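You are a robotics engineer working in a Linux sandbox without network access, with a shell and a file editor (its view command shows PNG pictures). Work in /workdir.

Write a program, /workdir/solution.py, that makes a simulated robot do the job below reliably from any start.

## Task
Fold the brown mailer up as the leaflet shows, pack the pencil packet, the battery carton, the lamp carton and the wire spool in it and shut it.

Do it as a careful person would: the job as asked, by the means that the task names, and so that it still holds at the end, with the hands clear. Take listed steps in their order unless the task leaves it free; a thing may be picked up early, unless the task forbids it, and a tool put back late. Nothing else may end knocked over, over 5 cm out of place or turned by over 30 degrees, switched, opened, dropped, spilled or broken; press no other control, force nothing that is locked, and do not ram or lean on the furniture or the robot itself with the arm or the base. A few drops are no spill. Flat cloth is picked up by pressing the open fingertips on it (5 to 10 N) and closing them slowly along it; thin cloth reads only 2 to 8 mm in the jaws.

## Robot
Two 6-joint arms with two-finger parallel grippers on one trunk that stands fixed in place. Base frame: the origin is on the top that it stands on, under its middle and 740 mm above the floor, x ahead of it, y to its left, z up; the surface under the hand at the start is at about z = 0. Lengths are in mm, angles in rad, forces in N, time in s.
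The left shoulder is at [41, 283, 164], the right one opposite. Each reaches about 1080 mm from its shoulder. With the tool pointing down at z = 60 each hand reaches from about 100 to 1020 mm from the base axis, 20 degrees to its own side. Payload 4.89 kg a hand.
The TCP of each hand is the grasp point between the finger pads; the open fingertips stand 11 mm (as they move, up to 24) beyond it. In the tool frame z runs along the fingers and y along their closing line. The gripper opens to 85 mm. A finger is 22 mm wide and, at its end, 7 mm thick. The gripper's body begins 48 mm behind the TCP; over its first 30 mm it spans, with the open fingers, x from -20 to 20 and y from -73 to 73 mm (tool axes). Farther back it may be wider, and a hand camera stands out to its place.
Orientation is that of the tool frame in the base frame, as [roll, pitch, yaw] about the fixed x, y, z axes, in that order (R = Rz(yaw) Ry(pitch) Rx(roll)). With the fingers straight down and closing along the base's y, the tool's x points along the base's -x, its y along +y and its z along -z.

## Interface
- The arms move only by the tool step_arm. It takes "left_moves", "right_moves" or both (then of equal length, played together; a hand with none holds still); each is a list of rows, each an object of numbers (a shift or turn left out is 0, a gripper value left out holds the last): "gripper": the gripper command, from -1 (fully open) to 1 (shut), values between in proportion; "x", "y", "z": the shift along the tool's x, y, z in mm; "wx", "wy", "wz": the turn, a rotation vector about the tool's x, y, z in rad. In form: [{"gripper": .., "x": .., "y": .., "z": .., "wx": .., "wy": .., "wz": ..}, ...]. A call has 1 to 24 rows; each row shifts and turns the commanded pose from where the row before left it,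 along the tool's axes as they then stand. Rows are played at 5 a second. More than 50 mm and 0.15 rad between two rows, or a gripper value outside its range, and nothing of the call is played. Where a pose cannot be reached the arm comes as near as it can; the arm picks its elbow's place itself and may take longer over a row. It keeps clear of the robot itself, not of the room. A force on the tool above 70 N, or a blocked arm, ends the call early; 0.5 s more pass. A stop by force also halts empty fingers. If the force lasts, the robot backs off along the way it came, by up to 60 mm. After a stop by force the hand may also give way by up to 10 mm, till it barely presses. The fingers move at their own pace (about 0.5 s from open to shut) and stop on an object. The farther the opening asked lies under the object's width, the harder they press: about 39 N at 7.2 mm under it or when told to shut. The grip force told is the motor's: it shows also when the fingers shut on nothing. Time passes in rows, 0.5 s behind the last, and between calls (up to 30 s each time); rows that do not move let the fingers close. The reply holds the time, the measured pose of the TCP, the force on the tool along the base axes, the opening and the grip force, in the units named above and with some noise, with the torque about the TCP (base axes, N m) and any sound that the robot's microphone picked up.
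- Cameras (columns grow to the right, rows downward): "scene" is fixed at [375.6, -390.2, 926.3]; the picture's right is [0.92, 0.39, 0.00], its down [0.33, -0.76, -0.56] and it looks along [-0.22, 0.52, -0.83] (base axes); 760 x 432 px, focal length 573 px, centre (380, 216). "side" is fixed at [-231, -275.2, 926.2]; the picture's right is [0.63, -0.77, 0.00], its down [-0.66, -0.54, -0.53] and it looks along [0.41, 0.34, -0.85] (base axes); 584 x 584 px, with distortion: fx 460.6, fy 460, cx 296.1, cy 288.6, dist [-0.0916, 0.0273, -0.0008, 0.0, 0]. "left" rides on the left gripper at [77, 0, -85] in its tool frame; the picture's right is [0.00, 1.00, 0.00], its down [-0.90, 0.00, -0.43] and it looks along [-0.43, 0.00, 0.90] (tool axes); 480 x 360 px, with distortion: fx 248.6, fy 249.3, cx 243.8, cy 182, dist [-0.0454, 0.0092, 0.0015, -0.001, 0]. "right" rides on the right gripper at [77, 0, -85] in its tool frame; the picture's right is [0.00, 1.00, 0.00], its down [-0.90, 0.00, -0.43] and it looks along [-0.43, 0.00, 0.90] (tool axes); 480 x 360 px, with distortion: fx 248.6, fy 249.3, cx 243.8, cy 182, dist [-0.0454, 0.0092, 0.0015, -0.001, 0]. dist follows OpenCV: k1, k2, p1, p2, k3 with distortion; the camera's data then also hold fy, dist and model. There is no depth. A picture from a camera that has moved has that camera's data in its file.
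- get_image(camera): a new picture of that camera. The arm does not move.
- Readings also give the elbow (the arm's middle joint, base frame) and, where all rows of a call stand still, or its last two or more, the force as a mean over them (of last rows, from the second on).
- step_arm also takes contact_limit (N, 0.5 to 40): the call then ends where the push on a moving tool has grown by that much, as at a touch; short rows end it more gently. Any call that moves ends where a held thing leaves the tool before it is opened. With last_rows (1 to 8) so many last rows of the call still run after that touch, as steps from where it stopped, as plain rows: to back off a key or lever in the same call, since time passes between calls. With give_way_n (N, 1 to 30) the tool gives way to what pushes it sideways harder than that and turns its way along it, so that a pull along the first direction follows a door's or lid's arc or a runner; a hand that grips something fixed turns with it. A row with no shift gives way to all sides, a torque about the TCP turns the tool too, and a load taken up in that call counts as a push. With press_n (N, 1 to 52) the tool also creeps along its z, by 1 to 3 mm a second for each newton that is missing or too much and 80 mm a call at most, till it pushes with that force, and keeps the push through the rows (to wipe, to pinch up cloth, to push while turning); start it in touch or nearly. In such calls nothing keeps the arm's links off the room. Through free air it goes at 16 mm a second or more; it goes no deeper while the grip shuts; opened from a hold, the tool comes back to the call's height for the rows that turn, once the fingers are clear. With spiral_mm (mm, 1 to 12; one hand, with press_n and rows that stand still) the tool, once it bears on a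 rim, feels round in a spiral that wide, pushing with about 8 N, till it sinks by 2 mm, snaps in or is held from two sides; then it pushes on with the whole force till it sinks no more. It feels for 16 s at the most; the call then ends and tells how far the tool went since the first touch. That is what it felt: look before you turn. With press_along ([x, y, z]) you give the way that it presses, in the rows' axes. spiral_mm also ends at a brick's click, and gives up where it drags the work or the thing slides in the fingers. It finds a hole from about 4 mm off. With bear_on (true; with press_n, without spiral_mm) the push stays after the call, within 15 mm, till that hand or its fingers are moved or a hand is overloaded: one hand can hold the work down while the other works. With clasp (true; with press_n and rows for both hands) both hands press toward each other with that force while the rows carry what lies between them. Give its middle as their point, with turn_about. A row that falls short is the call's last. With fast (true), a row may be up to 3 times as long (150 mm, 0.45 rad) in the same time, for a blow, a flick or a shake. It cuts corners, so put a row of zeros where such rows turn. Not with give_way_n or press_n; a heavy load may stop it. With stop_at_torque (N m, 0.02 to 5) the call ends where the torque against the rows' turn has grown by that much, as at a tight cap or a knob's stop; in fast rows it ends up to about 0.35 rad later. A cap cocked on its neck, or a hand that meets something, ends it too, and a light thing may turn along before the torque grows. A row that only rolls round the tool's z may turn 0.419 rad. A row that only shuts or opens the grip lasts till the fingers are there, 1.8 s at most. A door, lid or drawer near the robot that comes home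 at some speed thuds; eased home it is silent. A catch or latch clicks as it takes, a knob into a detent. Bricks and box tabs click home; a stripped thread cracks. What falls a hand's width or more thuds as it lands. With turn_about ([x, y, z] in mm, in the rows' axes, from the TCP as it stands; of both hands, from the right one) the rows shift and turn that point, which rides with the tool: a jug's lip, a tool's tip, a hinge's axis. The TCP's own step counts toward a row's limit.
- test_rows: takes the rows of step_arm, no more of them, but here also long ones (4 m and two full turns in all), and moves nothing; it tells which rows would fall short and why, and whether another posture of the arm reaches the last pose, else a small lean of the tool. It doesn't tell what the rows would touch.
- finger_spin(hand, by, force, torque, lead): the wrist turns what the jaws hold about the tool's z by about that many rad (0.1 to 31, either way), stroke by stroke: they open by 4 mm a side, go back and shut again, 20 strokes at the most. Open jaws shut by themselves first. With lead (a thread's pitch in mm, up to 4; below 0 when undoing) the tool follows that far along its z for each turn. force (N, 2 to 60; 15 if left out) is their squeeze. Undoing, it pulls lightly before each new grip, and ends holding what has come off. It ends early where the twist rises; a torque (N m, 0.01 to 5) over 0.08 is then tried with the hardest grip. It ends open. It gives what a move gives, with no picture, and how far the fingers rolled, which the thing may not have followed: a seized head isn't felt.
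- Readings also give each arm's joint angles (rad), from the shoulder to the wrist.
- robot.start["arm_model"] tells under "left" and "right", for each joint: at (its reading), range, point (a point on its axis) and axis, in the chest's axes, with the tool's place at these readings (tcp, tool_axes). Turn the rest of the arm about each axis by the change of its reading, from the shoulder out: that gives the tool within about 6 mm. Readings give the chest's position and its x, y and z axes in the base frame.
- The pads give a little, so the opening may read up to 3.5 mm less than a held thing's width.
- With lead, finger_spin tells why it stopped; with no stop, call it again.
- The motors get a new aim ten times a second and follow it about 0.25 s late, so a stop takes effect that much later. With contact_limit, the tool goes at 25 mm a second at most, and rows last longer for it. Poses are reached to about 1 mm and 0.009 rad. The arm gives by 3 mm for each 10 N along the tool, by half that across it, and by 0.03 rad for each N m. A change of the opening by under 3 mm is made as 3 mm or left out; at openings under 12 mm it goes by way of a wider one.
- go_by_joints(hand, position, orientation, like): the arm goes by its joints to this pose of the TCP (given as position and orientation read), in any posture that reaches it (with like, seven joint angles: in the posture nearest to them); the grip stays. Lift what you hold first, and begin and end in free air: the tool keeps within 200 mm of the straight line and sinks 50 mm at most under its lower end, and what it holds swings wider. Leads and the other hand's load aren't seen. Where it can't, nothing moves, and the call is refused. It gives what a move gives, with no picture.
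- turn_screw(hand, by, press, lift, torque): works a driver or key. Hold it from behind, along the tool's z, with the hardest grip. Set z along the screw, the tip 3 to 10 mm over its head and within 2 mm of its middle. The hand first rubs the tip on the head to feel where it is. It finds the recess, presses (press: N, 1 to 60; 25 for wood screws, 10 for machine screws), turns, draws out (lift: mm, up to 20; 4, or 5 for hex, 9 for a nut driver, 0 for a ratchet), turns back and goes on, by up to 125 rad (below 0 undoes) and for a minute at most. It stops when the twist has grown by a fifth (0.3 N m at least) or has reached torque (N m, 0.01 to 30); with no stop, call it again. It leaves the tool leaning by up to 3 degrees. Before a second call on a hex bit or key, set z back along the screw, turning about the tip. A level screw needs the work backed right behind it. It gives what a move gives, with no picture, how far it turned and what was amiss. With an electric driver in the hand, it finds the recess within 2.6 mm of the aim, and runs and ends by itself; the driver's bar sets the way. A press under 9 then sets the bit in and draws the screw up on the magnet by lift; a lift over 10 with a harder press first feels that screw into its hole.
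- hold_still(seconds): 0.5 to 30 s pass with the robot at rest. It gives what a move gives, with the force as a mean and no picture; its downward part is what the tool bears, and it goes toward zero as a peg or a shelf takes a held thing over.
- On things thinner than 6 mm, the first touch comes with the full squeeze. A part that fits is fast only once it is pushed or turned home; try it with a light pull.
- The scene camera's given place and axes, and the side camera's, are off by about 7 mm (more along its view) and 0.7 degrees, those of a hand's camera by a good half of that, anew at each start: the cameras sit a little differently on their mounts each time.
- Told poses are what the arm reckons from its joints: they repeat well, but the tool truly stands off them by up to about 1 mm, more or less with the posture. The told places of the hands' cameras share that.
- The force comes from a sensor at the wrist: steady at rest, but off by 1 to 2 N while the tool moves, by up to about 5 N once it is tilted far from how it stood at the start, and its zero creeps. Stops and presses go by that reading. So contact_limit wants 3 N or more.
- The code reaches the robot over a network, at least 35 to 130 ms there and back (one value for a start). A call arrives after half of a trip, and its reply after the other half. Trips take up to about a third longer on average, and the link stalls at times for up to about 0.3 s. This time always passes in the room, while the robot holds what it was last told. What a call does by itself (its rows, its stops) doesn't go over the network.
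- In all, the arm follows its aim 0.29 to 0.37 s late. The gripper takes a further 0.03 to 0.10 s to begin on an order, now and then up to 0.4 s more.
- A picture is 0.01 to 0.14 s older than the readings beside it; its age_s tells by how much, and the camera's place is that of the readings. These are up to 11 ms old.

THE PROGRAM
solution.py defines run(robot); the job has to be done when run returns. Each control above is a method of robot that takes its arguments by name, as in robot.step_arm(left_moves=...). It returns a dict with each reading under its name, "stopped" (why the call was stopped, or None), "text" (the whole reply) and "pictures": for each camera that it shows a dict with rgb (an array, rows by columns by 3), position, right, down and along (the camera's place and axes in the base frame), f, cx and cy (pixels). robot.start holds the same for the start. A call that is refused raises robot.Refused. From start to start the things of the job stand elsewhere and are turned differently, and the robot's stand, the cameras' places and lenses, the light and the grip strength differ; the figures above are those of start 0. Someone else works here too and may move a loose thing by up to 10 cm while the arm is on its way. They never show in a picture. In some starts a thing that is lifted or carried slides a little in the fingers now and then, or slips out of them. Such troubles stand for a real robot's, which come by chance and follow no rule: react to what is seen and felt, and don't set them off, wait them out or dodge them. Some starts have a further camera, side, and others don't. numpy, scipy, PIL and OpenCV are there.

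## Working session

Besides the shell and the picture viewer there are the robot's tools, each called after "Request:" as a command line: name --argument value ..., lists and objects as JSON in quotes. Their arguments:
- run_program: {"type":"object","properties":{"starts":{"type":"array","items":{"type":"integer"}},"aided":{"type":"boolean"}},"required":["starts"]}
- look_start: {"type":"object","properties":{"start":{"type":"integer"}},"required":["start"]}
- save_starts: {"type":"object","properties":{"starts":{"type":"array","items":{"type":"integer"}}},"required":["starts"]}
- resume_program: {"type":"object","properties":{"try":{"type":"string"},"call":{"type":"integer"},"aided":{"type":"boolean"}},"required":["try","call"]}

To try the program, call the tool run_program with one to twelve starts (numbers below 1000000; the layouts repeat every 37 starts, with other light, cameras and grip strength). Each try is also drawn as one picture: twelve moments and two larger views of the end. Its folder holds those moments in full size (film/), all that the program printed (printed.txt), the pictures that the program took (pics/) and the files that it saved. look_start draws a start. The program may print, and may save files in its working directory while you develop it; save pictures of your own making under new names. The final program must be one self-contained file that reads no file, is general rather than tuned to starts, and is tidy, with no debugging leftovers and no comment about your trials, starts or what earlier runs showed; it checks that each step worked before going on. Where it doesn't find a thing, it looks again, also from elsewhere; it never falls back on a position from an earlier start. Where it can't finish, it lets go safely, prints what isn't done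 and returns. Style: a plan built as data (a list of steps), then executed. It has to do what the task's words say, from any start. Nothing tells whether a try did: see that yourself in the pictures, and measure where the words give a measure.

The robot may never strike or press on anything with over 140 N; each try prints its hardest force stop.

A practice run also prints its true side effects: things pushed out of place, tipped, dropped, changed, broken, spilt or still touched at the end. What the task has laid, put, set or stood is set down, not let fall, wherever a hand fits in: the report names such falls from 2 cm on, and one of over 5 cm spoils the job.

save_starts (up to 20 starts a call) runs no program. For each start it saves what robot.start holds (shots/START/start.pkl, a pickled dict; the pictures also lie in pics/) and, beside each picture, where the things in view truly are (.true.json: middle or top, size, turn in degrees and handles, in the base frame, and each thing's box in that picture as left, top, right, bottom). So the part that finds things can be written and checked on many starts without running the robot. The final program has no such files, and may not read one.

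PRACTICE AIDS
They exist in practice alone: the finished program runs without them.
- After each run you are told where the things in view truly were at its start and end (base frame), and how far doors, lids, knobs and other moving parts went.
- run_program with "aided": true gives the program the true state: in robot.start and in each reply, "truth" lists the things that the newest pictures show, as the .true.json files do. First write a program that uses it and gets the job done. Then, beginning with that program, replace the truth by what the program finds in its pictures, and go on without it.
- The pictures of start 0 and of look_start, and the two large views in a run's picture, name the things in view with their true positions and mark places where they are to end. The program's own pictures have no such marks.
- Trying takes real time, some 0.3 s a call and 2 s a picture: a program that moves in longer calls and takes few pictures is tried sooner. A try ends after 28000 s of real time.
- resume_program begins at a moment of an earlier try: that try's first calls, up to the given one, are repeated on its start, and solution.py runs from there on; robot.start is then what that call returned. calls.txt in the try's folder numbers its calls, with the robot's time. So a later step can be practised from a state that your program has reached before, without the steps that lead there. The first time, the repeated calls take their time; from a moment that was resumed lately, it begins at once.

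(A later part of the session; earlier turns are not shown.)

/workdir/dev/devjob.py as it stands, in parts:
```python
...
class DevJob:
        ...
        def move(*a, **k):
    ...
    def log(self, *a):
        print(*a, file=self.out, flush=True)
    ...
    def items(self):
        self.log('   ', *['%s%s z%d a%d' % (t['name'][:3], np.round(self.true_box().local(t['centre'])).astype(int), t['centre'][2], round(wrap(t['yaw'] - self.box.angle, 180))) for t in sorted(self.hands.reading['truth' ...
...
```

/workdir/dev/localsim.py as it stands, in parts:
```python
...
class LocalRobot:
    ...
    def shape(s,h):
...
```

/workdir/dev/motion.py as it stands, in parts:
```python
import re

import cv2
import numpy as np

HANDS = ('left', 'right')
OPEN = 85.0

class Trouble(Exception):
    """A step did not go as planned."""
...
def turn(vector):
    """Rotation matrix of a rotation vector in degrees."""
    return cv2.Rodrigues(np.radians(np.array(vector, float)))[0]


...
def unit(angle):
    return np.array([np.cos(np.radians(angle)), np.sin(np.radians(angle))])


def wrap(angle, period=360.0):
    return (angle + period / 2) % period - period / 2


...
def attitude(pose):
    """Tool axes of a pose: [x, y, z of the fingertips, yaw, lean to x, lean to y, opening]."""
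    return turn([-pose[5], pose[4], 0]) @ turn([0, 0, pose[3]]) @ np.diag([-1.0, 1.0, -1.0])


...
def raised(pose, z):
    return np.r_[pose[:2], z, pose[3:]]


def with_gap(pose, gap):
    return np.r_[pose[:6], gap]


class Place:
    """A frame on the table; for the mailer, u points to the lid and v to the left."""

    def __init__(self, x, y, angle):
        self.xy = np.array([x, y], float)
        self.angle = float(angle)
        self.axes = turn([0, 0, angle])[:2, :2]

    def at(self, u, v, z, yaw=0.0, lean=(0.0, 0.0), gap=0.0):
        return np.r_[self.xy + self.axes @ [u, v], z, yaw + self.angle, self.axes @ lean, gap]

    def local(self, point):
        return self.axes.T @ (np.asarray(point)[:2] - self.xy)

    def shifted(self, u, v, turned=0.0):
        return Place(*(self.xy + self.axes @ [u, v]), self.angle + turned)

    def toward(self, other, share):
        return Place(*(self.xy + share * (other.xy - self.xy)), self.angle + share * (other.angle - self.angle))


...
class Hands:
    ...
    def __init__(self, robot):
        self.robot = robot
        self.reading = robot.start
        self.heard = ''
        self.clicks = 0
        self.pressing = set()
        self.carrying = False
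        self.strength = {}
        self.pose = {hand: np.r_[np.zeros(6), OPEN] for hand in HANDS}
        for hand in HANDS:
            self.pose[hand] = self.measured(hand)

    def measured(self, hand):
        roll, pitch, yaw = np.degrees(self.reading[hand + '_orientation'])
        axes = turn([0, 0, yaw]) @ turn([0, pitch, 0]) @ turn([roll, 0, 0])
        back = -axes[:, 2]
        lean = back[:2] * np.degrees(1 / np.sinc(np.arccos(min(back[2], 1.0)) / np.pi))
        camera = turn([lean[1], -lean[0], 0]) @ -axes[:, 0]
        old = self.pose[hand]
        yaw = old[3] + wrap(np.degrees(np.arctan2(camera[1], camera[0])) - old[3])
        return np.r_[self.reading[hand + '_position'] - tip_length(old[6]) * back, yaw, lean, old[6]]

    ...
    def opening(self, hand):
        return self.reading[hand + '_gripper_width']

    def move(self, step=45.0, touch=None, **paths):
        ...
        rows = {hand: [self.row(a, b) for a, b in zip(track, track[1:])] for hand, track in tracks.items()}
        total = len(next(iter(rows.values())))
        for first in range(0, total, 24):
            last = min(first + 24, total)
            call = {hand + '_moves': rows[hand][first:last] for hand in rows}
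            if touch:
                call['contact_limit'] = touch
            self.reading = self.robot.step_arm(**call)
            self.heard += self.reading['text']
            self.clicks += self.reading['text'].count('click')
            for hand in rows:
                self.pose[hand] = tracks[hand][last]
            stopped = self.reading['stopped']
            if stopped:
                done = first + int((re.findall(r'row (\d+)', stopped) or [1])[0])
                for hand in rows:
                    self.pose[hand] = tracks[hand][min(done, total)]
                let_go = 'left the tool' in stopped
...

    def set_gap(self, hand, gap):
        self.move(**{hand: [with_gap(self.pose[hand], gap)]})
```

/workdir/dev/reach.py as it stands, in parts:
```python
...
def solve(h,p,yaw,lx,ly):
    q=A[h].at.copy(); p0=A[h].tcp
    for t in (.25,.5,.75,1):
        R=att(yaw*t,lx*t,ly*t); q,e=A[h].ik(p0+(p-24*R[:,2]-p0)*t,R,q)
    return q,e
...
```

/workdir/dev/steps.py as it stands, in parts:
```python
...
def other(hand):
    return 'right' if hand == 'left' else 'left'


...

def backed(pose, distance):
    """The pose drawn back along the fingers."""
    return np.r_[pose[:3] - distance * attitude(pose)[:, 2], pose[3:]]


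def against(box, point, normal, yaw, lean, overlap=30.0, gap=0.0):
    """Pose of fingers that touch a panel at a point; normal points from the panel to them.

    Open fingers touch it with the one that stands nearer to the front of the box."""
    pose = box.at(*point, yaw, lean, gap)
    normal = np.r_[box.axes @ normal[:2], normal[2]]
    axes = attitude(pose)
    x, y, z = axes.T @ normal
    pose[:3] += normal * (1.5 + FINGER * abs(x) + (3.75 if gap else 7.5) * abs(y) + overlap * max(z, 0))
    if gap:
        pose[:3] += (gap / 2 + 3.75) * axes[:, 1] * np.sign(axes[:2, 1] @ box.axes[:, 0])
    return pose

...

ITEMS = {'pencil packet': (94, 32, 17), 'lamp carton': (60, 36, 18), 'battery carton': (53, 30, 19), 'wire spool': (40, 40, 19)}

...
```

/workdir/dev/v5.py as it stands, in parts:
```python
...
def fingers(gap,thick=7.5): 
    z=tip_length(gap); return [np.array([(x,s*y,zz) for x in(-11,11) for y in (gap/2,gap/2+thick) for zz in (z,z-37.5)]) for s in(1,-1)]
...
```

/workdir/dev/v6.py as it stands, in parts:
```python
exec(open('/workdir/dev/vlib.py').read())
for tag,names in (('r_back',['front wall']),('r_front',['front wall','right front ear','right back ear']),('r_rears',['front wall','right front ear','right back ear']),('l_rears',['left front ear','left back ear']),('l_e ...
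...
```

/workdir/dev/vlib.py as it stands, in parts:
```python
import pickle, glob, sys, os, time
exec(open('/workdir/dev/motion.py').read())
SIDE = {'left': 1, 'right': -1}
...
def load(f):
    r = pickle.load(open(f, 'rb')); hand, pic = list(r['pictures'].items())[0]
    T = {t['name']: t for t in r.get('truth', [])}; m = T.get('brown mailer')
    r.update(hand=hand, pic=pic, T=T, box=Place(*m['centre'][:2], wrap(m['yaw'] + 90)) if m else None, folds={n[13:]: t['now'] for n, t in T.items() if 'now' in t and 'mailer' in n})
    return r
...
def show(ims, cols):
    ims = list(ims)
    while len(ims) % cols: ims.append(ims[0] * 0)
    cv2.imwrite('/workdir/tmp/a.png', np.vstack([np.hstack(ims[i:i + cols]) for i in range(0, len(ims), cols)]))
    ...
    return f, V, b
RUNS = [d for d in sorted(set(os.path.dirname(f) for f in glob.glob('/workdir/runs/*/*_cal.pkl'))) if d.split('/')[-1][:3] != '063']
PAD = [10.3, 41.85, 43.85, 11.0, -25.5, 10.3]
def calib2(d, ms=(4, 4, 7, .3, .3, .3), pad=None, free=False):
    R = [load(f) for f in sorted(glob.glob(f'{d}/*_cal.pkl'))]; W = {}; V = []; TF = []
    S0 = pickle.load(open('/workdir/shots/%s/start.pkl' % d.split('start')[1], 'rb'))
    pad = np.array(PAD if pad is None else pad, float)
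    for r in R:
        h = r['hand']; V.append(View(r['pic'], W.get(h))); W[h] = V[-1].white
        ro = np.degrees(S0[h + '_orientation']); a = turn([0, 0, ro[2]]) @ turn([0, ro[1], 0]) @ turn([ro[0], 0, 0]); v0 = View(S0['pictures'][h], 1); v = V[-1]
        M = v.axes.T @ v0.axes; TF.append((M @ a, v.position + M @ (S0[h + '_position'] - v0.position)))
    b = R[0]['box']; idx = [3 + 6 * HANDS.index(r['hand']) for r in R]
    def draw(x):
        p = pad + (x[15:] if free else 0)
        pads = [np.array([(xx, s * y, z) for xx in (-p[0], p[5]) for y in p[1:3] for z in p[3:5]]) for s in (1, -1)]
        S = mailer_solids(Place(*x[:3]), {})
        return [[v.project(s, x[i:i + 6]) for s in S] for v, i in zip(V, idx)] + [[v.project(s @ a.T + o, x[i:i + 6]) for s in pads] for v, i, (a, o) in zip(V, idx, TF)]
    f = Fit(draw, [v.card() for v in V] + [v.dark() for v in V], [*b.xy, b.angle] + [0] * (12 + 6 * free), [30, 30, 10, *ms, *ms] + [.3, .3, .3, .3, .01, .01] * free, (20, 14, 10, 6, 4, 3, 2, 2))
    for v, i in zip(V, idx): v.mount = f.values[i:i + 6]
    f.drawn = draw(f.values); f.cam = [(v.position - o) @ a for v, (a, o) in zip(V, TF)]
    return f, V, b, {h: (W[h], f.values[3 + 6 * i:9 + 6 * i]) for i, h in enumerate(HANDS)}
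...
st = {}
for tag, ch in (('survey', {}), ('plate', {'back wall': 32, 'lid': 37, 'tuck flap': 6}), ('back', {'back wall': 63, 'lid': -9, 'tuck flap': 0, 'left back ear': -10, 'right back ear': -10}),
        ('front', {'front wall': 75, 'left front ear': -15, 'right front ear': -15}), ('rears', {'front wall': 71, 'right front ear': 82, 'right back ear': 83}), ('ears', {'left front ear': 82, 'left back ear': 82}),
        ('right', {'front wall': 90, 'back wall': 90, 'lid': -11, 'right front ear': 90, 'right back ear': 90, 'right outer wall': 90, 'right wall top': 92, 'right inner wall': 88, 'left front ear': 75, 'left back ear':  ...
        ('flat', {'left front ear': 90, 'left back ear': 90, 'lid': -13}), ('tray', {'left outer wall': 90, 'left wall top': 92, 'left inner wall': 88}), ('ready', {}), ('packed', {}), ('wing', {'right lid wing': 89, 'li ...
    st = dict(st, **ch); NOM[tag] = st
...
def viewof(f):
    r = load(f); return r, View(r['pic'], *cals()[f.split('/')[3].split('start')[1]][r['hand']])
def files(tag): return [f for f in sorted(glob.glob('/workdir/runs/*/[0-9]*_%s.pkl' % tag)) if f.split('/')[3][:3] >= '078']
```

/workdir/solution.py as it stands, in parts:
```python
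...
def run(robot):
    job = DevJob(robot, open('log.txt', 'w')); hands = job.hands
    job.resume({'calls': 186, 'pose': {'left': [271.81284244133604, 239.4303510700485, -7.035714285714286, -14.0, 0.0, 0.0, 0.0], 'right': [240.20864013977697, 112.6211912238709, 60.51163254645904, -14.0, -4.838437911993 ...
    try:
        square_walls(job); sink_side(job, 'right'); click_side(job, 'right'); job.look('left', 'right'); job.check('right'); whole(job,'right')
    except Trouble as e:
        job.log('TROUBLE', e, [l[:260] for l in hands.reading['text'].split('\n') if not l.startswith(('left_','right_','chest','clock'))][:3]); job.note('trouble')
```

```bash
cd /workdir; for d in runs/079* runs/081* runs/084* runs/086*; do grep -h "^    bat" $d/log.txt | tail -3 | sed 's/  */ /g' | sed "s/^/${d:5:11} /"; done; grep -h "side lifted" runs/0[78][0-9]*/log.txt | awk '{printf "%s ", $4}'; echo; grep -h "flap pushed\|flap lifted\|flap gripped\|flap left\|flap bent" runs/084_start13/log.txt | cut -c1-120
```

```text
079_start1  bat[ 27 -62] z13 a11 lam[-145 -312] z13 a-78 pen[ 7 55] z12 a0 wir[-212 -301] z14 a-84
079_start1  bat[ 27 -62] z13 a11 lam[24 10] z12 a0 pen[ 8 62] z12 a3 wir[-24 -27] z13 a78
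079_start1  bat[ 26 -63] z13 a11 lam[23 9] z12 a0 pen[ 7 61] z12 a3 wir[-25 -27] z13 a78
079_start9  bat[ 26 -57] z13 a10 lam[-153 -295] z13 a-78 pen[ 8 55] z12 a1 wir[-220 -284] z14 a-84
079_start9  bat[ 26 -57] z13 a10 lam[25 12] z12 a0 pen[ 9 57] z12 a1 wir[-23 -27] z13 a75
079_start9  bat[ 26 -58] z13 a10 lam[25 11] z12 a0 pen[ 9 57] z12 a1 wir[-24 -27] z13 a74
081_start0  bat[ 26 -58] z13 a9 lam[-148 -274] z13 a-78 pen[ 6 59] z12 a1 wir[-215 -264] z14 a-84
081_start0  bat[ 26 -58] z13 a9 lam[23 14] z12 a0 pen[ 5 67] z12 a4 wir[-24 -28] z13 a78
081_start0  bat[ 27 -57] z13 a10 lam[23 14] z12 a0 pen[ 5 67] z12 a4 wir[-24 -27] z13 a78
081_start12  bat[ 28 -54] z13 a13 lam[-143 -293] z13 a-77 pen[ 8 55] z12 a-1 wir[-210 -281] z14 a-83
081_start12  bat[ 28 -54] z13 a13 lam[24 11] z12 a0 pen[ 8 57] z12 a0 wir[-24 -27] z13 a78
081_start12  bat[ 28 -55] z13 a13 lam[24 10] z12 a0 pen[ 8 56] z12 a0 wir[-25 -28] z13 a78
081_start8  bat[ 25 -60] z13 a8 lam[-154 -310] z13 a-78 pen[ 8 56] z12 a0 wir[-221 -299] z14 a-84
081_start8  bat[ 25 -60] z13 a8 lam[23 12] z12 a0 pen[ 9 59] z12 a1 wir[-23 -27] z13 a77
081_start8  bat[ 24 -60] z13 a8 lam[22 13] z12 a0 pen[ 8 59] z12 a0 wir[-25 -27] z13 a77
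084_start13  bat[ 26 -60] z13 a10 lam[-162 -279] z13 a-79 pen[ 7 55] z12 a0 wir[-228 -267] z14 a-85
084_start13  bat[ 26 -61] z13 a10 lam[22 9] z12 a0 pen[ 8 61] z12 a2 wir[-25 -27] z13 a77
084_start13  bat[ 26 -60] z13 a10 lam[21 9] z12 a-1 pen[ 8 61] z12 a2 wir[-25 -26] z13 a76
084_start3  bat[ 25 -58] z13 a9 lam[-151 -294] z13 a-78 pen[ 8 55] z12 a0 wir[-218 -283] z14 a-84
084_start3  bat[ 25 -58] z13 a9 lam[23 11] z12 a0 pen[ 8 58] z12 a1 wir[-23 -27] z13 a78
084_start3  bat[ 25 -58] z13 a9 lam[23 11] z12 a-1 pen[ 9 58] z12 a1 wir[-23 -27] z13 a77
086_start6  bat[ 26 -55] z13 a9 lam[-143 -277] z13 a-77 pen[ 8 57] z12 a-1 wir[-209 -267] z14 a-83
086_start6  bat[ 26 -55] z13 a9 lam[23 14] z12 a0 pen[ 8 60] z12 a0 wir[-23 -27] z13 a79
086_start6  bat[ 25 -55] z13 a9 lam[23 14] z12 a0 pen[ 8 60] z12 a0 wir[-24 -27] z13 a79
0.7 0.2 0.9 0.7 0.4 0.1 0.5 0.0 1.2 -0.4 0.6 0.2 0.2 0.8 -0.8 0.1 0.8 -0.5 0.6 1.3 -0.2 0.6 0.5 0.4 
72.6 flap lifted (108 209 2|-27 t0) tf=53 L[ 7 -4  4] R[-5  0 17]  
74.9 flap pushed (108 209 2|-27 t0) tf=102 L[ 3 -4  1] R[-5  0 17]  
84.0 flap gripped (110 210 2|-28 t0) tf=89 L[-6  3  4]w2.8/32 R[-2 -1 17]  
689.2 flap bent (277 104 2|-6 t0) tf=117 rlw=89 l=-60 llw=89 L[-1  1 15] R[ 0 -5  4]w3.2/31  
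693.9 flap left (277 104 2|-6 t0) llw=89 tf=59 rlw=89 L[ 0  2 14] R[ 0 -2  0]  
```

```bash
cd /workdir/dev; mkdir -p old; cp motion.py steps.py devjob.py sight.py mk old/; python3 - <<'E'
s=open('motion.py').read()
s=s.replace('''import re

import cv2
import numpy as np

HANDS = ('left', 'right')
''','''"""Fold the brown mailer, pack the four things in it and shut it.

The hands' cameras find the mailer by fitting a jointed model of its panels to its outline, and the things by their
colours. PLAN, at the end, lists the steps; run() carries them out and checks each before the next.
Lengths are in mm and angles in degrees.
"""
import re
from collections import namedtuple

import cv2
import numpy as np

HANDS = ('left', 'right')
SIDE = {'left': 1, 'right': -1}
FINGER = 11.0           # half the width of a finger
''')
s=s.replace('''class Place:''','''def backed(pose, distance):
    """The pose drawn back along the fingers."""
    return np.r_[pose[:3] - distance * attitude(pose)[:, 2], pose[3:]]


def resting(pose):
    """Raise a leaning pose so that the lowest corner of the shut fingertips is at its height."""
    axes = attitude(pose)
    return raised(pose, pose[2] + FINGER * abs(axes[2, 0]) + 7.5 * abs(axes[2, 1]))


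def read_axes(reading, hand):
    roll, pitch, yaw = np.degrees(reading[hand + '_orientation'])
    return turn([0, 0, yaw]) @ turn([0, pitch, 0]) @ turn([roll, 0, 0])


class Place:''')
s=s.replace('''        roll, pitch, yaw = np.degrees(self.reading[hand + '_orientation'])
        axes = turn([0, 0, yaw]) @ turn([0, pitch, 0]) @ turn([roll, 0, 0])
''','''        axes = read_axes(self.reading, hand)
''')
s=s.replace('''    def toward(self, other, share):''','''    def distance(self, other):
        return np.linalg.norm(self.xy - other.xy)

    def toward(self, other, share):''')
s=s.replace("        self.heard = ''\n","").replace("            self.heard += self.reading['text']\n","")
s=s.replace('''    def set_gap(self, hand, gap):
        self.move(**{hand: [with_gap(self.pose[hand], gap)]})''','''    def set_gap(self, hand, gap):
        self.move(**{hand: [with_gap(self.pose[hand], gap)]})

    def let_go(self, hand):
        """Set down what the hand carries, open it and draw it back from the work."""
        self.pose[hand] = self.measured(hand)
        holding = self.opening(hand) > 1.5 and self.reading[hand + '_finger_force'] > 5
        if holding and self.carrying:
            self.move(step=5, touch=4, **{hand: [raised(self.pose[hand], 3)]})
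        self.carrying = False
        if holding:
            self.set_gap(hand, min(self.opening(hand) + 12, OPEN))
        pose = self.pose[hand]
        self.move(step=15, **{hand: [backed(pose, np.clip(250 - pose[2], 0, 100))]})''')
open('motion.py','w').write(s)
E
cat > sight.py <<'E'


# ---------------------------------------------------------------- shapes

def both_sides(half):
    return half + [(u, -v) for u, v in half[::-1]]


def crease_of(outline):
    """A point on a panel's crease, and the axis about which the panel rises."""
    first, last = np.array(outline[0]), np.array(outline[-1])
    along = (last - first) / np.linalg.norm(last - first)
    out = np.mean(outline, axis=0) - first
    return np.r_[first, 0], np.r_[along, 0] * np.sign(along[0] * out[1] - along[1] * out[0])


def prism(outline, height):
    return np.array([(u, v, z) for z in (-height / 2, height / 2) for u, v in outline], float)


def block(length, width, height):
    return prism(both_sides([(-length / 2, width / 2), (length / 2, width / 2)]), height)


def disc(diameter, height):
    return prism([diameter / 2 * unit(angle) for angle in range(0, 360, 24)], height)


# Each panel's parent and outline (u, v) in the flat blank; the outline begins and ends on the panel's crease.
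MIDDLE_PANELS = [
    ('base', None, [(-59.3, 98.2), (59.3, 98.2)]),
    ('front wall', 'base', [(-59.3, 94.5), (-120.5, 94.5)]),
    ('back wall', 'base', [(59.3, 94.5), (122.4, 94.5)]),
    ('lid', 'back wall', [(122.4, 86.7), (236, 86.7)]),
    ('tuck flap', 'lid', [(236, 81.2), (269, 81.2), (277.5, 79.5), (284.5, 74.7), (289.2, 67.6), (290.9, 59)])]
EAR = [(62, 94.5), (62, 146), (64, 148.3), (104, 148.3), (116.8, 124.5), (118.6, 94.5)]
SIDE_PANELS = [
    ('front ear', 'front wall', [(-u, v) for u, v in EAR]),
    ('back ear', 'back wall', EAR),
    ('wing', 'lid', [(124.5, 87), (126.5, 99), (139, 116.3), (156.5, 130.3), (174, 139.4), (209.5, 139.4), (228.4, 87)]),
    ('outer wall', 'base', [(-59.6, 98.2), (-59.6, 161), (59.6, 161), (59.6, 98.2)]),
    ('wall top', '{} outer wall', [(-55.2, 161), (-55.2, 168.5), (55.2, 168.5), (55.2, 161)]),
    ('inner wall', '{} wall top', [(-55.2, 168.5), (-52.7, 227.4), (52.7, 227.4), (55.2, 168.5)]),
    ('front tab', '{} inner wall', [(-41.5, 227.4), (-41, 230.2), (-21, 230.2), (-20.5, 227.4)]),
    ('back tab', '{} inner wall', [(20.5, 227.4), (21, 230.2), (41, 230.2), (41.5, 227.4)])]
PANELS = {name: (parent, both_sides(half)) for name, parent, half in MIDDLE_PANELS}
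PANELS.update({f'{hand} {name}': (parent.format(hand), [(u, SIDE[hand] * v) for u, v in outline])
               for hand in HANDS for name, parent, outline in SIDE_PANELS})
CREASES = {name: crease_of(outline) for name, (_, outline) in PANELS.items()}
SLABS = {name: prism(outline, 3.0) for name, (_, outline) in PANELS.items()}
PADS = [block(20.6, 2, 36.5) + (0, side * 42.85, -7.25) for side in (1, -1)]      # black faces of the open fingers

# Size, hue and least saturation of the things to be packed.
Thing = namedtuple('Thing', 'size hue saturation')
THINGS = {'pencil packet': Thing((94, 32, 17), 42, 0.72), 'battery carton': Thing((53, 30, 19), 222, 0.55),
          'lamp carton': Thing((60, 36, 18), 135, 0.38), 'wire spool': Thing((40, 40, 19), 358, 0.6)}
SPOOL_LABEL = disc(32, 0.1) + (0, 0, 9.5)


def panel_frames(place, folds):
    """For each panel, the matrix and the shift that take it from the flat blank to where it is."""
    frames = {'base': (turn([0, 0, place.angle]), np.r_[place.xy, 1.5])}
    for name, (parent, _) in PANELS.items():
        if parent:
            hinge, axis = CREASES[name]
            matrix, shift = frames[parent]
            fold = turn(axis * folds.get(name, 0.0))
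            frames[name] = matrix @ fold, shift + matrix @ (hinge - fold @ hinge)
    return frames


def mailer_solids(place, folds):
    return [SLABS[name] @ matrix.T + shift for name, (matrix, shift) in panel_frames(place, folds).items()]


# ---------------------------------------------------------------- pictures

CARD_COLOUR = np.float32([0.68, 0.57, 0.435])      # as a share of the table's white


def sample(image, points):
    rows = points.reshape(-1, points.shape[-2], 2).astype(np.float32)
    return cv2.remap(image, rows, None, cv2.INTER_LINEAR).reshape(points.shape[:-1] + image.shape[2:])


def warmth(rgb):
    return (rgb[..., 0] - rgb[..., 2]) / (rgb[..., 0] + rgb[..., 2] + 1e-3)


class View:
    """A picture of a hand's camera, with the distortion and the colour cast taken out.

    The mount is the shift and turn by which the camera sits off its told place."""

    def __init__(self, picture, white=None, mount=np.zeros(6)):
        self.focal = np.array([picture['f'], picture.get('fy', picture['f'])])
        self.centre = np.array([picture['cx'], picture['cy']])
        self.position = np.array(picture['position'])
        self.axes = np.array([picture[name] for name in ('right', 'down', 'along')])
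        self.mount = mount
        lens = np.vstack([np.c_[np.diag(self.focal), self.centre], [0, 0, 1]])
        rgb = cv2.undistort(picture['rgb'], lens, np.array(picture.get('dist', np.zeros(5)), float)).astype(np.float32)
        if white is None:
            brown = (rgb[..., 0] > 70) & (np.abs(warmth(rgb) - 0.3) < 0.09)
            if brown.sum() < 2000:
                raise Trouble('no brown card is in view')
            white = np.median(rgb[brown], axis=0) / CARD_COLOUR
        self.white = white
        self.rgb = cv2.GaussianBlur(rgb, (0, 0), 0.6) / white

    def project(self, points, mount=None):
        mount = self.mount if mount is None else mount
        seen = (points - self.position) @ (turn(mount[3:]) @ self.axes).T + mount[:3]
        return self.centre + self.focal * seen[..., :2] / np.maximum(seen[..., 2:], 10)

    def meet(self, pixels, z):
        """Where the rays of pixels meet a level."""
        axes = turn(self.mount[3:]) @ self.axes
        eye = self.position - self.mount[:3] @ axes
        rays = (pixels - self.centre) / self.focal @ axes[:2] + axes[2]
        return eye + rays * ((z - eye[2]) / rays[..., 2])[..., None]

    def card(self):
        """About 1 where the picture shows card, -1 where it shows the table, and 0 where something else."""
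        marks = warmth(self.rgb) / 0.11 - 1.2
        return marks * ((self.rgb[..., 0] > 0.22) & (np.abs(marks) < 2.3))

    def black(self):
        return (0.38 - self.rgb.mean(axis=2)) / 0.2

    def patches(self, thing):
        """Outlines of the largest areas in a thing's colour."""
        hue, saturation, _ = cv2.split(cv2.cvtColor(self.rgb + 0.015, cv2.COLOR_RGB2HSV))
        mask = (np.abs(wrap(hue - thing.hue)) < (25 if thing.hue in range(90, 270) else 11)) & (saturation > thing.saturation)
        mask = cv2.morphologyEx(mask.astype(np.uint8), cv2.MORPH_OPEN, np.ones((2, 2)), anchor=(-1, -1))
        outlines = cv2.findContours(mask, cv2.RETR_EXTERNAL, cv2.CHAIN_APPROX_SIMPLE)[0]
        return [cv2.convexHull(outline)[:, 0] for outline in sorted(outlines, key=cv2.contourArea)[:-4:-1]
                if cv2.contourArea(outline) > 120]


def silhouette(solids, spacing=4.0):
    """Points along the common outline of convex solids, given by their corners in a picture.

    Gives each point's weights over all the corners, and its outward normal."""
    corners = np.vstack(solids)
    weights, normals, hulls, first = [], [], [], 0
    for solid in solids:
        ring = first + cv2.convexHull(solid.astype(np.float32), returnPoints=False).ravel()
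        first += len(solid)
        sides = corners[np.roll(ring, -1)] - corners[ring]
        lengths = np.linalg.norm(sides, axis=1)
        outward = sides[:, ::-1] * (1, -1) / (lengths[:, None] + 1e-9)
        hulls.append((outward, np.sum(outward * corners[ring], axis=1)))
        for start, end, length, normal in zip(ring, np.roll(ring, -1), lengths, outward):
            count = min(round(length / spacing), 80)
            rows = np.zeros((count, len(corners)))
            rows[:, end] = (np.arange(count) + 0.5) / max(count, 1)
            rows[:, start] = 1 - rows[:, end]
            weights.append(rows)
            normals.append(np.tile(normal, (count, 1)))
    weights, normals = np.vstack(weights), np.vstack(normals)
    probes = np.stack([weights @ corners + out * normals for out in (1.5, 4)])
    free = np.all([((probes @ outward.T - limits).max(axis=2) > 0).all(axis=0) for outward, limits in hulls], axis=0)
    if not free.any():
        raise Trouble('what is looked for lies out of sight')
    return weights[free], normals[free]


def find_edges(marks, points, normals, reach):
    """How far out along each normal the marks step from 1 to -1 (nan if nowhere), and whether the spot is in view."""
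    steps = np.arange(-reach - 3, reach + 3.1, 0.5)
    profile = sample(marks, points[:, None] + steps[:, None] * normals[:, None])
    drop = cv2.filter2D(np.clip(profile, -1.2, 1.2), -1, np.r_[np.ones(6), 0, -np.ones(6)][None] / 6)[:, 6:-6]
    best = np.argmax(drop - 0.15 * np.abs(steps[6:-6]) / reach, axis=1)
    rows = np.arange(len(points))
    near = profile[rows[:, None], best[:, None] + np.arange(13)]
    inside, between, outside = (part.mean(axis=1) for part in np.split(near, [3, 10], axis=1))
    offsets = steps[6 + best] + 3.5 * (between - (inside + outside) / 2) / np.maximum(inside - outside, 0.5)
    clear = (drop[rows, best] > 1.0) & (inside > 0.3) & (outside < -0.2)
    middle = len(steps) // 2
    return np.where(clear, offsets, np.nan), clear | (profile[:, [middle - 5, middle + 5]] != 0).all(axis=1)


class Fit:
    """Adjusts values till the solids that draw(values) gives for each picture fill the areas marked in it.

    support counts the points of their outline that lie on an edge, and share is their part of those in view."""

    def __init__(self, draw, pictures, start, spread, reaches=(10, 6, 4, 3, 2)):
        start, spread = np.array(start, float), np.array(spread, float)
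        self.values = start.copy()
        for reach in reaches:
            offsets, slopes, in_view = self.compare(draw, pictures, reach)
            step = np.zeros(len(start))
            for _ in range(8):
                trusted = slopes * 0.5 / (1 + ((offsets - step @ slopes) / (0.3 * reach)) ** 2)
                stiffness = trusted @ slopes.T + np.diag(spread ** -2)
                step = np.linalg.solve(stiffness, trusted @ offsets + (start - self.values) / spread ** 2)
            self.values += step
        self.doubt = np.sqrt(np.diag(np.linalg.inv(stiffness)))
        self.support = int(np.sum(np.abs(offsets - step @ slopes) < 1.5))
        self.share = self.support / max(in_view, 1)

    def compare(self, draw, pictures, reach):
        """Offsets of the edges found from the outline, how the outline moves with each value, and points in view."""
        nudged = [draw(self.values + 0.01 * change) for change in np.eye(len(self.values))]
        offsets, slopes, in_view = [], [], 0
        for index, solids in enumerate(draw(self.values)):
            weights, normals = silhouette(solids)
            corners = np.vstack(solids)
            found, visible = find_edges(pictures[index], weights @ corners, normals, reach)
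            offsets.append(found)
            in_view += visible.sum()
            slopes.append([np.sum(weights @ (np.vstack(moved[index]) - corners) * normals, axis=1) / 0.01
                           for moved in nudged])
        offsets = np.concatenate(offsets)
        return offsets[np.isfinite(offsets)], np.hstack(slopes)[:, np.isfinite(offsets)], in_view


def search(views, guess, folds, reach, swing):
    """The place, within a reach and a swing of a guess, at which the mailer's outline best parts card from table."""
    solids = mailer_solids(guess, folds)
    bands = (-18, -7, 7, 18)
    probes = []
    for view in views:
        drawn = [view.project(solid) for solid in solids]
        weights, normals = silhouette(drawn, 12 * len(views) ** 0.5)
        pixels, heights = weights @ np.vstack(drawn), weights @ np.vstack(solids)[:, 2]
        points = np.vstack([view.meet(pixels + band * normals, heights) for band in bands])
        probes.append((view, np.clip(view.card(), -0.7, 0.7), (points - (*guess.xy, 0)) @ turn([0, 0, guess.angle]),
                       -np.repeat(np.sign(bands), len(pixels))))
    for reach, step, swing, turn_step in ((reach, 10, swing, 5), (8, 2, 4, 1)):
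        grid = np.arange(-reach, reach + 1, step)
        spots = np.stack(np.meshgrid(grid + guess.xy[0], grid + guess.xy[1], 0), axis=-1).reshape(-1, 1, 3)
        angles = guess.angle + np.arange(-swing, swing + 1, turn_step)
        scores = [sum(sample(marks, view.project(spots + points @ turn([0, 0, angle]).T)) @ signs
                      for view, marks, points, signs in probes) for angle in angles]
        best, spot = np.unravel_index(np.argmax(scores), np.shape(scores))
        guess = Place(*spots[spot, 0, :2], wrap(angles[best]))
    return guess


def fit_mailer(view, guess, folds, loose=()):
    """Fit the mailer's place and folds, starting from a guess; the loose folds may be far from theirs."""
    def draw(values):
        solids = mailer_solids(Place(*values[:3]), dict(zip(folds, values[3:])))
        return [[view.project(solid) for solid in solids]]

    spread = [15 if name in loose else 1 if 'wall' in name and angle in (0, 90) else 5 for name, angle in folds.items()]
    return Fit(draw, [view.card()], [*guess.xy, guess.angle, *folds.values()], [10, 10, 4, *spread])


def fit_cameras(views, pads, guess):
    """Fit both cameras' mounts and the flat blank's place to several views of the blank and of the open fingers."""
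    flat = [(view, slice(3 + 6 * index, 9 + 6 * index), pads[hand])
            for index, hand in enumerate(HANDS) for view in views[hand]]

    def draw(values):
        blank = mailer_solids(Place(*values[:3]), {})
        return ([[view.project(solid, values[mount]) for solid in blank] for view, mount, _ in flat] +
                [[view.project(view.position + pad @ view.axes, values[mount]) for pad in own] for view, mount, own in flat])

    return Fit(draw, [view.card() for view, _, _ in flat] + [view.black() for view, _, _ in flat],
               [*guess.xy, guess.angle] + [0] * 12, [30, 30, 10] + [4, 4, 7, 0.3, 0.3, 0.3] * 2, (20, 14, 10, 6, 4, 3, 2, 2))


def cut_edge_angle(view, place, folds, name):
    """The fold at which a standing panel's cut edge follows the dark line that it makes; None if there is no line."""
    light = np.log(view.rgb[..., 0] + 0.05)
    lines = cv2.morphologyEx(light, cv2.MORPH_BLACKHAT, np.ones((9, 9))) * (cv2.blur(warmth(view.rgb), (3, 3)) > 0.15)
    lines = cv2.GaussianBlur(lines, (0, 0), 1.5)
    outline = np.array(PANELS[name][1])
    edge = np.vstack([np.linspace(start, end, int(np.linalg.norm(end - start) / 2), endpoint=False)
                      for start, end in zip(outline, outline[1:])])
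    angles, scores = np.arange(-25, 125, 2), []
    for angle in angles:
        matrix, shift = panel_frames(place, {**folds, name: angle})[name]
        darkness = np.sort(sample(lines, view.project(edge @ matrix[:, :2].T + shift)[None])[0])
        scores.append(np.minimum(darkness[len(edge) // 2:], 0.4).mean())
    return float(angles[np.argmax(scores)]) if max(scores) > 0.05 else None


Found = namedtuple('Found', 'place z size share')


def find_thing(view, name, z, near=None):
    """Where a thing is whose underside is at about this height, lying flat or on its side; None if it is not seen.

    Given a place that it is near to, the thing is taken to lie flat there."""
    thing, found = THINGS[name], []
    length, width, height = thing.size
    sizes = [thing.size] if near or length == width else [thing.size, (length, height, width)]
    for patch in view.patches(thing):
        marks = cv2.GaussianBlur(cv2.fillConvexPoly(np.full(view.rgb.shape[:2], -1, np.float32), patch, 1), (0, 0), 0.8)
        for size in sizes:
            solid = SPOOL_LABEL if length == width else block(*size)
            middle = z + size[2] / 2
            level = view.meet(patch, middle + solid[:, 2].mean())[:, :2]
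            centre, sides, angle = cv2.minAreaRect(level.astype(np.float32))
            start = [*near.xy, middle, near.angle] if near else [*centre, middle, angle + 90 * (sides[1] > sides[0])]

            def draw(values):
                return [[view.project(solid @ turn([0, 0, values[3]]).T + values[:3])]]

            fit = Fit(draw, [marks], start, [10, 10, 1, 0.01 if length == width else 10], (16, 10, 6, 4, 3, 2))
            x, y, middle, angle = fit.values
            found.append(Found(Place(x, y, angle), middle - size[2] / 2, size, fit.share - 0.15 * (size != thing.size)))
    return max((item for item in found if item.share > 0.4), key=lambda item: item.share, default=None)
E
python3 - <<'E'
s=open('/workdir/dev/vlib.py').read()
s=s.replace("n[13:]: t['now']","n[13:].replace('lid wing','wing'): t['now']").replace("lid wing': 89","wing': 89")
open('/workdir/dev/vlib.py','w').write(s)
E
cat > v7.py <<'E'
exec(open('/workdir/dev/vlib.py').read())
for tag,z in (('l_item',4),('l_packed',3),('l_laid',3)):
    E={}; miss={}
    for f in files(tag):
        r,v=viewof(f)
        for n in THINGS:
            t=r['T'].get(n); g=find_thing(v,n,z)
            if t and g:
                p=Place(*t['centre'][:2],t['yaw']); E.setdefault(n,[]).append([*(p.local(g.place.xy) if 'spool' not in n else g.place.xy-p.xy),g.z-z,wrap(g.place.angle-t['yaw'],180)*('spool' not in n),g.share,g.size!=THINGS[n].size])
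                if np.abs(E[n][-1][:2]).max()>4 or E[n][-1][-1]: print('  ',f[14:],n,np.array(E[n][-1]))
            elif t: miss[n]=miss.get(n,0)+1
            elif g: print('  extra',f[14:],n,g.place.xy,g.share)
    for n,e in E.items(): e=np.array(e); print(tag,n,len(e),'miss',miss.get(n,0),'med',np.median(e,0)[:5].round(1),'sd',e.std(0)[:5].round(1),'share10 %.2f'%np.percentile(e[:,4],10))
E
python3 v7.py | cut -c1-130 > ../tmp/o.txt; grep -c "^  " ../tmp/o.txt; grep -v "^  " ../tmp/o.txt; grep "^  " ../tmp/o.txt | head -24
```

```text
46
l_item pencil packet 18 miss 54 med [ 2.8  1.5 -1.   1.3  0.7] sd [0.8 0.8 0.7 1.2 0.1] share10 0.53
l_item battery carton 53 miss 19 med [ 1.5  1.1 -0.   0.2  1. ] sd [2.7 1.4 0.3 2.2 0.2] share10 0.52
l_item lamp carton 54 miss 18 med [1.2 1.5 0.  0.5 1. ] sd [0.8 0.7 0.4 0.3 0.1] share10 0.77
l_item wire spool 64 miss 8 med [ 2.3 -1.2 -0.2  0.   1. ] sd [2.7 1.4 0.3 0.  0.1] share10 0.66
l_packed pencil packet 8 miss 1 med [ 0.9  1.6 -0.4  0.3  0.8] sd [0.7 0.8 0.2 0.5 0.1] share10 0.70
l_packed battery carton 9 miss 0 med [ 2.9  2.4 -0.3  2.1  0.5] sd [0.7 1.9 0.  2.6 0.1] share10 0.49
l_packed lamp carton 9 miss 0 med [ 3.5  2.3 -0.3 -0.1  0.5] sd [0.8 0.7 0.  1.6 0.1] share10 0.46
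l_packed wire spool 9 miss 0 med [ 2.8  1.2 -0.2  0.   0.9] sd [0.6 1.2 0.  0.  0.2] share10 0.56
l_laid pencil packet 26 miss 10 med [ 1.9 -0.7 -0.4  0.5  0.7] sd [1.3 2.1 0.6 2.6 0.2] share10 0.46
l_laid battery carton 19 miss 17 med [ 4.6  1.  -0.5 -0.2  0.5] sd [1.7 3.8 0.4 2.4 0.1] share10 0.47
l_laid lamp carton 18 miss 18 med [ 3.   0.5 -0.3 -0.5  0.6] sd [1.7 2.8 0.3 6.1 0.2] share10 0.44
l_laid wire spool 9 miss 27 med [ 1.4  0.5 -0.4  0.   1. ] sd [0.4 1.  0.1 0.  0.1] share10 0.78
   078_start4/336_l_item.pkl battery carton [ 6.36  1.41 -0.01  3.5   0.63  0.  ]
   079_start1/299_l_item.pkl pencil packet [ 4.32  2.14 -1.56  0.47  0.81  0.  ]
   079_start1/299_l_item.pkl wire spool [22.79  4.92  0.08 -0.    1.    0.  ]
   079_start1/312_l_item.pkl wire spool [ 4.07 -2.87 -0.18  0.    0.96  0.  ]
   079_start1/333_l_item.pkl battery carton [ 4.06 -2.98 -0.06  5.1   0.53  0.  ]
   079_start1/348_l_item.pkl battery carton [ 4.29 -2.63 -0.05  5.01  0.49  0.  ]
   079_start1/348_l_item.pkl wire spool [ 4.02 -2.78 -0.16 -0.    0.76  0.  ]
   079_start9/319_l_item.pkl battery carton [ 4.92  0.09 -0.03  5.34  0.46  0.  ]
   079_start9/334_l_item.pkl battery carton [ 5.44  0.39 -0.04  5.21  0.51  0.  ]
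   081_start0/323_l_item.pkl battery carton [ 8.11 -0.04 -0.04  4.43  0.55  0.  ]
   081_start0/338_l_item.pkl battery carton [ 8.54  1.61 -0.03  1.72  0.65  0.  ]
   081_start12/357_l_item.pkl battery carton [ 6.15 -0.77 -0.02  4.93  0.6   0.  ]
   081_start8/345_l_item.pkl battery carton [ 9.24  0.45 -0.07  6.    0.49  0.  ]
   084_start13/320_l_item.pkl battery carton [ 9.83  0.69 -0.05  3.56  0.57  0.  ]
   084_start13/335_l_item.pkl battery carton [ 9.79  0.9  -0.07  4.36  0.49  0.  ]
   078_start4/352_l_packed.pkl battery carton [ 2.09  5.58 -0.17  2.05  0.51  0.  ]
   079_start1/364_l_packed.pkl lamp carton [ 5.06  2.31 -0.23 -0.9   0.47  0.  ]
   081_start0/354_l_packed.pkl battery carton [ 3.56  4.9  -0.26 -2.9   0.55  1.  ]
   081_start0/354_l_packed.pkl lamp carton [ 4.53  1.77 -0.3  -0.36  0.46  0.  ]
   081_start12/373_l_packed.pkl lamp carton [ 4.43  2.38 -0.23  0.19  0.47  0.  ]
   081_start8/361_l_packed.pkl lamp carton [ 4.07  3.21 -0.28  0.77  0.54  0.  ]
   084_start13/351_l_packed.pkl pencil packet [2.83 1.79 0.12 0.24 0.65 1.  ]
   086_start6/352_l_packed.pkl battery carton [ 1.88  4.82 -0.25 -0.83  0.65  1.  ]
   078_start4/313_l_laid.pkl battery carton [ 5.14  1.06 -0.43  0.89  0.69  0.  ]
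```

```bash
cd /workdir/dev; cat > v8.py <<'E'
exec(open('/workdir/dev/vlib.py').read())
ims=[]
for f in sys.argv[1:]:
    r,v=viewof('/workdir/runs/'+f+'.pkl'); im=cv2.resize(np.clip(v.rgb**.6*230,0,255).astype(np.uint8)[:,:,::-1],None,fx=3,fy=3,interpolation=cv2.INTER_CUBIC); c=[]
    for n,t in THINGS.items():
        for p in v.patches(t): cv2.polylines(im,[np.round(p*3+1).astype(np.int32)],True,(255,255,255),1); c.append(p.mean(0))
    x,y=np.clip(np.mean(c,0)*3,(320,240),(1120,840)).astype(int); ims.append(im[y-240:y+240,x-320:x+320])
show(ims,2)
E
python3 v8.py 081_start0/354_l_packed 079_start1/299_l_item 084_start13/333_l_laid 086_start6/352_l_packed
```

```text
(no output)
```

View /workdir/tmp/a.png

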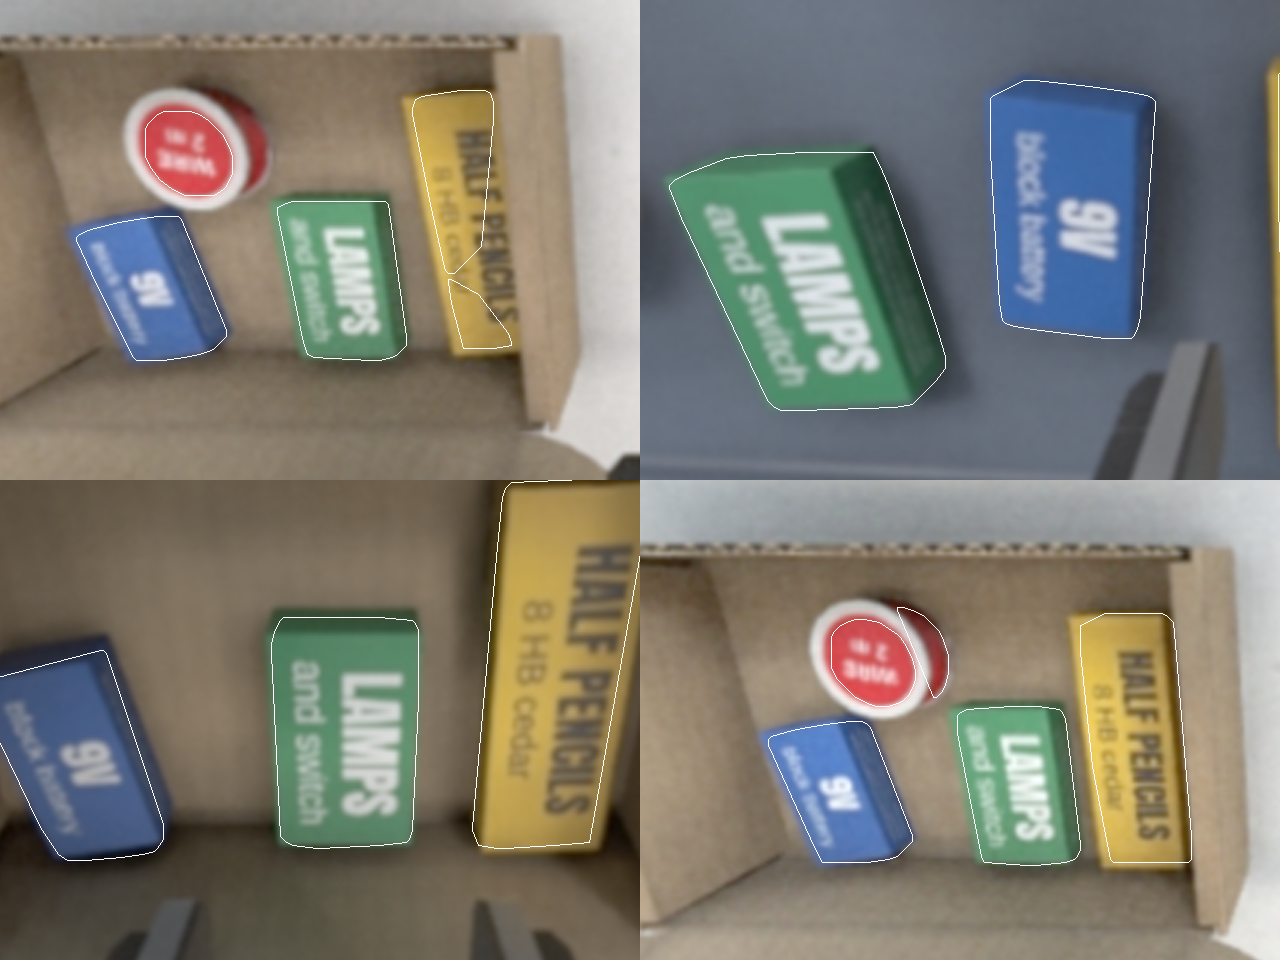

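```bash
cd /workdir/dev; python3 - <<'E'
s=open('sight.py').read()
a=s.index("        mask = (np.abs(wrap(hue"); b=s.index("def silhouette")
s=s[:a]+'''        mask = (thing.hues[0] < hue) & (hue < thing.hues[1]) | (hue + 360 < thing.hues[1])
        mask = cv2.medianBlur((mask & (saturation > thing.saturation)).astype(np.uint8), 3)
        mask = cv2.erode(cv2.dilate(mask, np.ones((thing.print + 2,) * 2)), np.ones((thing.print,) * 2))
        outlines = sorted(cv2.findContours(mask, cv2.RETR_EXTERNAL, cv2.CHAIN_APPROX_SIMPLE)[0], key=cv2.contourArea)
        return [cv2.convexHull(outline)[:, 0] for outline in outlines[-3:] if cv2.contourArea(outline) > 150]


'''+s[b:]
a=s.index("# Size, hue and"); b=s.index("SPOOL_LABEL =")
s=s[:a]+'''# The things to be packed: size, range of hue, least saturation, and the width of print (pixels) that is bridged.
Thing = namedtuple('Thing', 'size hues saturation print')
THINGS = {'pencil packet': Thing((94, 32, 17), (33, 58), 0.7, 7),
          'battery carton': Thing((53, 30, 19), (200, 250), 0.5, 5),
          'lamp carton': Thing((60, 36, 18), (85, 170), 0.33, 5),
          'wire spool': Thing((40, 40, 19), (345, 371), 0.62, 1)}
'''+s[b:]
s=s.replace('''    support counts the points of their outline that lie on an edge, and share is their part of those in view."""''','''    support counts the points of their outline that lie on an edge, and share is their part of those in view."""''')
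s=s.replace("marks = cv2.GaussianBlur(cv2.fillConvexPoly(np.full(view.rgb.shape[:2], -1, np.float32), patch, 1), (0, 0), 0.8)","marks = cv2.GaussianBlur(cv2.fillConvexPoly(np.full(view.rgb.shape[:2], -1, np.float32), patch, 1), (0, 0), 0.8)")
s=s.replace('''            found.append(Found(Place(x, y, angle), middle - size[2] / 2, size, fit.share - 0.15 * (size != thing.size)))''','''            share = fit.support / len(silhouette(draw(fit.values)[0])[0]) - 0.2 * (size != thing.size)
            found.append(Found(Place(x, y, angle), middle - size[2] / 2, size, share))''')
open('sight.py','w').write(s)
E
python3 v7.py | cut -c1-130 > ../tmp/o.txt; grep -c "^  " ../tmp/o.txt; grep -v "^  " ../tmp/o.txt; grep "^  " ../tmp/o.txt | head -14
```

```text
12
l_item pencil packet 18 miss 54 med [ 0.5  0.3 -0.  -0.1  1. ] sd [0.9 0.7 0.3 0.3 0.1] share10 0.85
l_item battery carton 54 miss 18 med [-0.3 -0.4  0.2  0.1  0.6] sd [1.  1.2 0.5 2.3 0.2] share10 0.48
l_item lamp carton 54 miss 18 med [-1.2  1.3  0.4  1.3  0.6] sd [0.9 1.1 0.7 1.8 0.1] share10 0.50
l_item wire spool 63 miss 9 med [ 1.3 -0.   0.2  0.   1. ] sd [0.8 0.8 0.2 0.  0. ] share10 1.00
l_packed pencil packet 9 miss 0 med [-0.6  0.4  0.4  0.1  0.7] sd [0.6 1.6 0.2 0.6 0.1] share10 0.55
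l_packed battery carton 9 miss 0 med [ 1.4  0.2  0.1 -0.8  1. ] sd [0.5 1.1 0.1 0.4 0. ] share10 0.95
l_packed lamp carton 9 miss 0 med [ 1.2  0.8  0.4 -0.1  1. ] sd [0.5 0.7 0.  0.3 0.1] share10 0.82
l_packed wire spool 8 miss 1 med [0.9 0.8 0.1 0.  1. ] sd [0.4 0.6 0.1 0.  0. ] share10 1.00
l_laid pencil packet 32 miss 4 med [ 0.9 -1.4  0.3  0.2  0.6] sd [0.9 1.5 0.4 1.3 0.1] share10 0.47
l_laid battery carton 25 miss 11 med [ 2.8 -0.6 -0.2 -1.4  0.9] sd [1.2 4.4 0.2 3.6 0.2] share10 0.47
l_laid lamp carton 18 miss 18 med [ 0.6 -1.   0.4 -0.7  0.7] sd [0.8 2.1 0.4 5.6 0.1] share10 0.51
l_laid wire spool 9 miss 27 med [ 0.1 -0.5  0.2  0.   1. ] sd [0.4 1.  0.1 0.  0.1] share10 0.97
   079_start1/299_l_item.pkl lamp carton [0.36 4.12 1.85 0.12 0.86 0.  ]
   081_start0/354_l_packed.pkl pencil packet [-2.13 -2.14 -0.02  0.08  0.49  1.  ]
   078_start4/349_l_laid.pkl battery carton [ 3.31  9.8  -0.19 -8.11  0.46  0.  ]
   079_start1/346_l_laid.pkl battery carton [ 4.65 -1.88 -0.4  -1.77  0.8   0.  ]
   081_start0/351_l_laid.pkl battery carton [ 2.5   8.23 -0.01 -6.82  0.48  0.  ]
   081_start0/351_l_laid.pkl lamp carton [ 1.54 -8.38  0.04 17.43  0.48  0.  ]
   081_start12/370_l_laid.pkl battery carton [  3.92   4.47  -0.2  -13.11   0.54   0.  ]
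   081_start8/343_l_laid.pkl battery carton [ 4.69 -1.47 -0.41 -2.18  0.88  0.  ]
   081_start8/358_l_laid.pkl lamp carton [ 3.05 -6.2   0.08 16.62  0.46  0.  ]
   084_start13/348_l_laid.pkl battery carton [ 4.89 11.7  -0.08 -9.49  0.46  0.  ]
   084_start3/344_l_laid.pkl battery carton [ 1.17 11.66 -0.17 -6.11  0.42  0.  ]
   086_start6/349_l_laid.pkl battery carton [ 1.95  6.94 -0.06 -8.45  0.52  0.  ]
```

```bash
cd /workdir/dev; python3 - <<'E'
s=open('sight.py').read()
s=s.replace('''                return [[view.project(solid @ turn([0, 0, values[3]]).T + values[:3])]]

            fit = Fit(draw, [marks], start, [10, 10, 1, 0.01 if length == width else 10], (16, 10, 6, 4, 3, 2))
            x, y, middle, angle = fit.values
''','''                blurred = solid * (1 + values[4] / np.array(size))
                return [[view.project(blurred @ turn([0, 0, values[3]]).T + values[:3])]]

            fit = Fit(draw, [marks], start + [0], [10, 10, 0.5, 0.01 if length == width else 10, 0.6], (16, 10, 6, 4, 3, 2))
            x, y, middle, angle, _ = fit.values
''')
open('sight.py','w').write(s)
E
python3 v7.py | cut -c1-130 > ../tmp/o.txt; grep -c "^  " ../tmp/o.txt; grep -v "^  " ../tmp/o.txt; grep "^  " ../tmp/o.txt | grep -v laid | head -14
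```

```text
12
l_item pencil packet 18 miss 54 med [ 0.5  0.2 -0.  -0.   0.9] sd [1.  0.7 0.  0.3 0.1] share10 0.85
l_item battery carton 54 miss 18 med [-0.2 -0.2  0.1 -0.1  0.7] sd [0.9 1.  0.1 1.5 0.2] share10 0.52
l_item lamp carton 54 miss 18 med [-0.3  1.   0.1  0.9  0.8] sd [0.9 0.8 0.  1.  0.1] share10 0.66
l_item wire spool 63 miss 9 med [ 1.4 -0.   0.   0.   1. ] sd [0.8 0.8 0.  0.  0. ] share10 1.00
l_packed pencil packet 9 miss 0 med [-0.4  0.1  0.1 -0.1  0.8] sd [0.6 1.3 0.  0.5 0.1] share10 0.73
l_packed battery carton 9 miss 0 med [ 1.4  0.3  0.  -0.8  1. ] sd [0.5 1.1 0.  0.4 0. ] share10 0.95
l_packed lamp carton 9 miss 0 med [1.4 0.7 0.1 0.  1. ] sd [0.6 0.7 0.  0.2 0. ] share10 0.98
l_packed wire spool 8 miss 1 med [0.9 0.8 0.  0.  1. ] sd [0.4 0.6 0.  0.  0. ] share10 1.00
l_laid pencil packet 34 miss 2 med [ 1.4 -0.8  0.1  0.2  0.7] sd [0.9 1.1 0.1 1.1 0.1] share10 0.51
l_laid battery carton 25 miss 11 med [ 2.9 -0.6 -0.  -2.5  0.8] sd [1.1 4.6 0.  3.6 0.2] share10 0.47
l_laid lamp carton 18 miss 18 med [ 1.1 -0.8  0.1 -0.5  0.7] sd [0.9 2.2 0.1 5.5 0.1] share10 0.61
l_laid wire spool 9 miss 27 med [ 0.3 -0.5  0.   0.   1. ] sd [0.4 1.  0.  0.  0.1] share10 0.94
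   081_start0/354_l_packed.pkl pencil packet [-1.86 -1.91 -0.   -0.14  0.58  1.  ]
```

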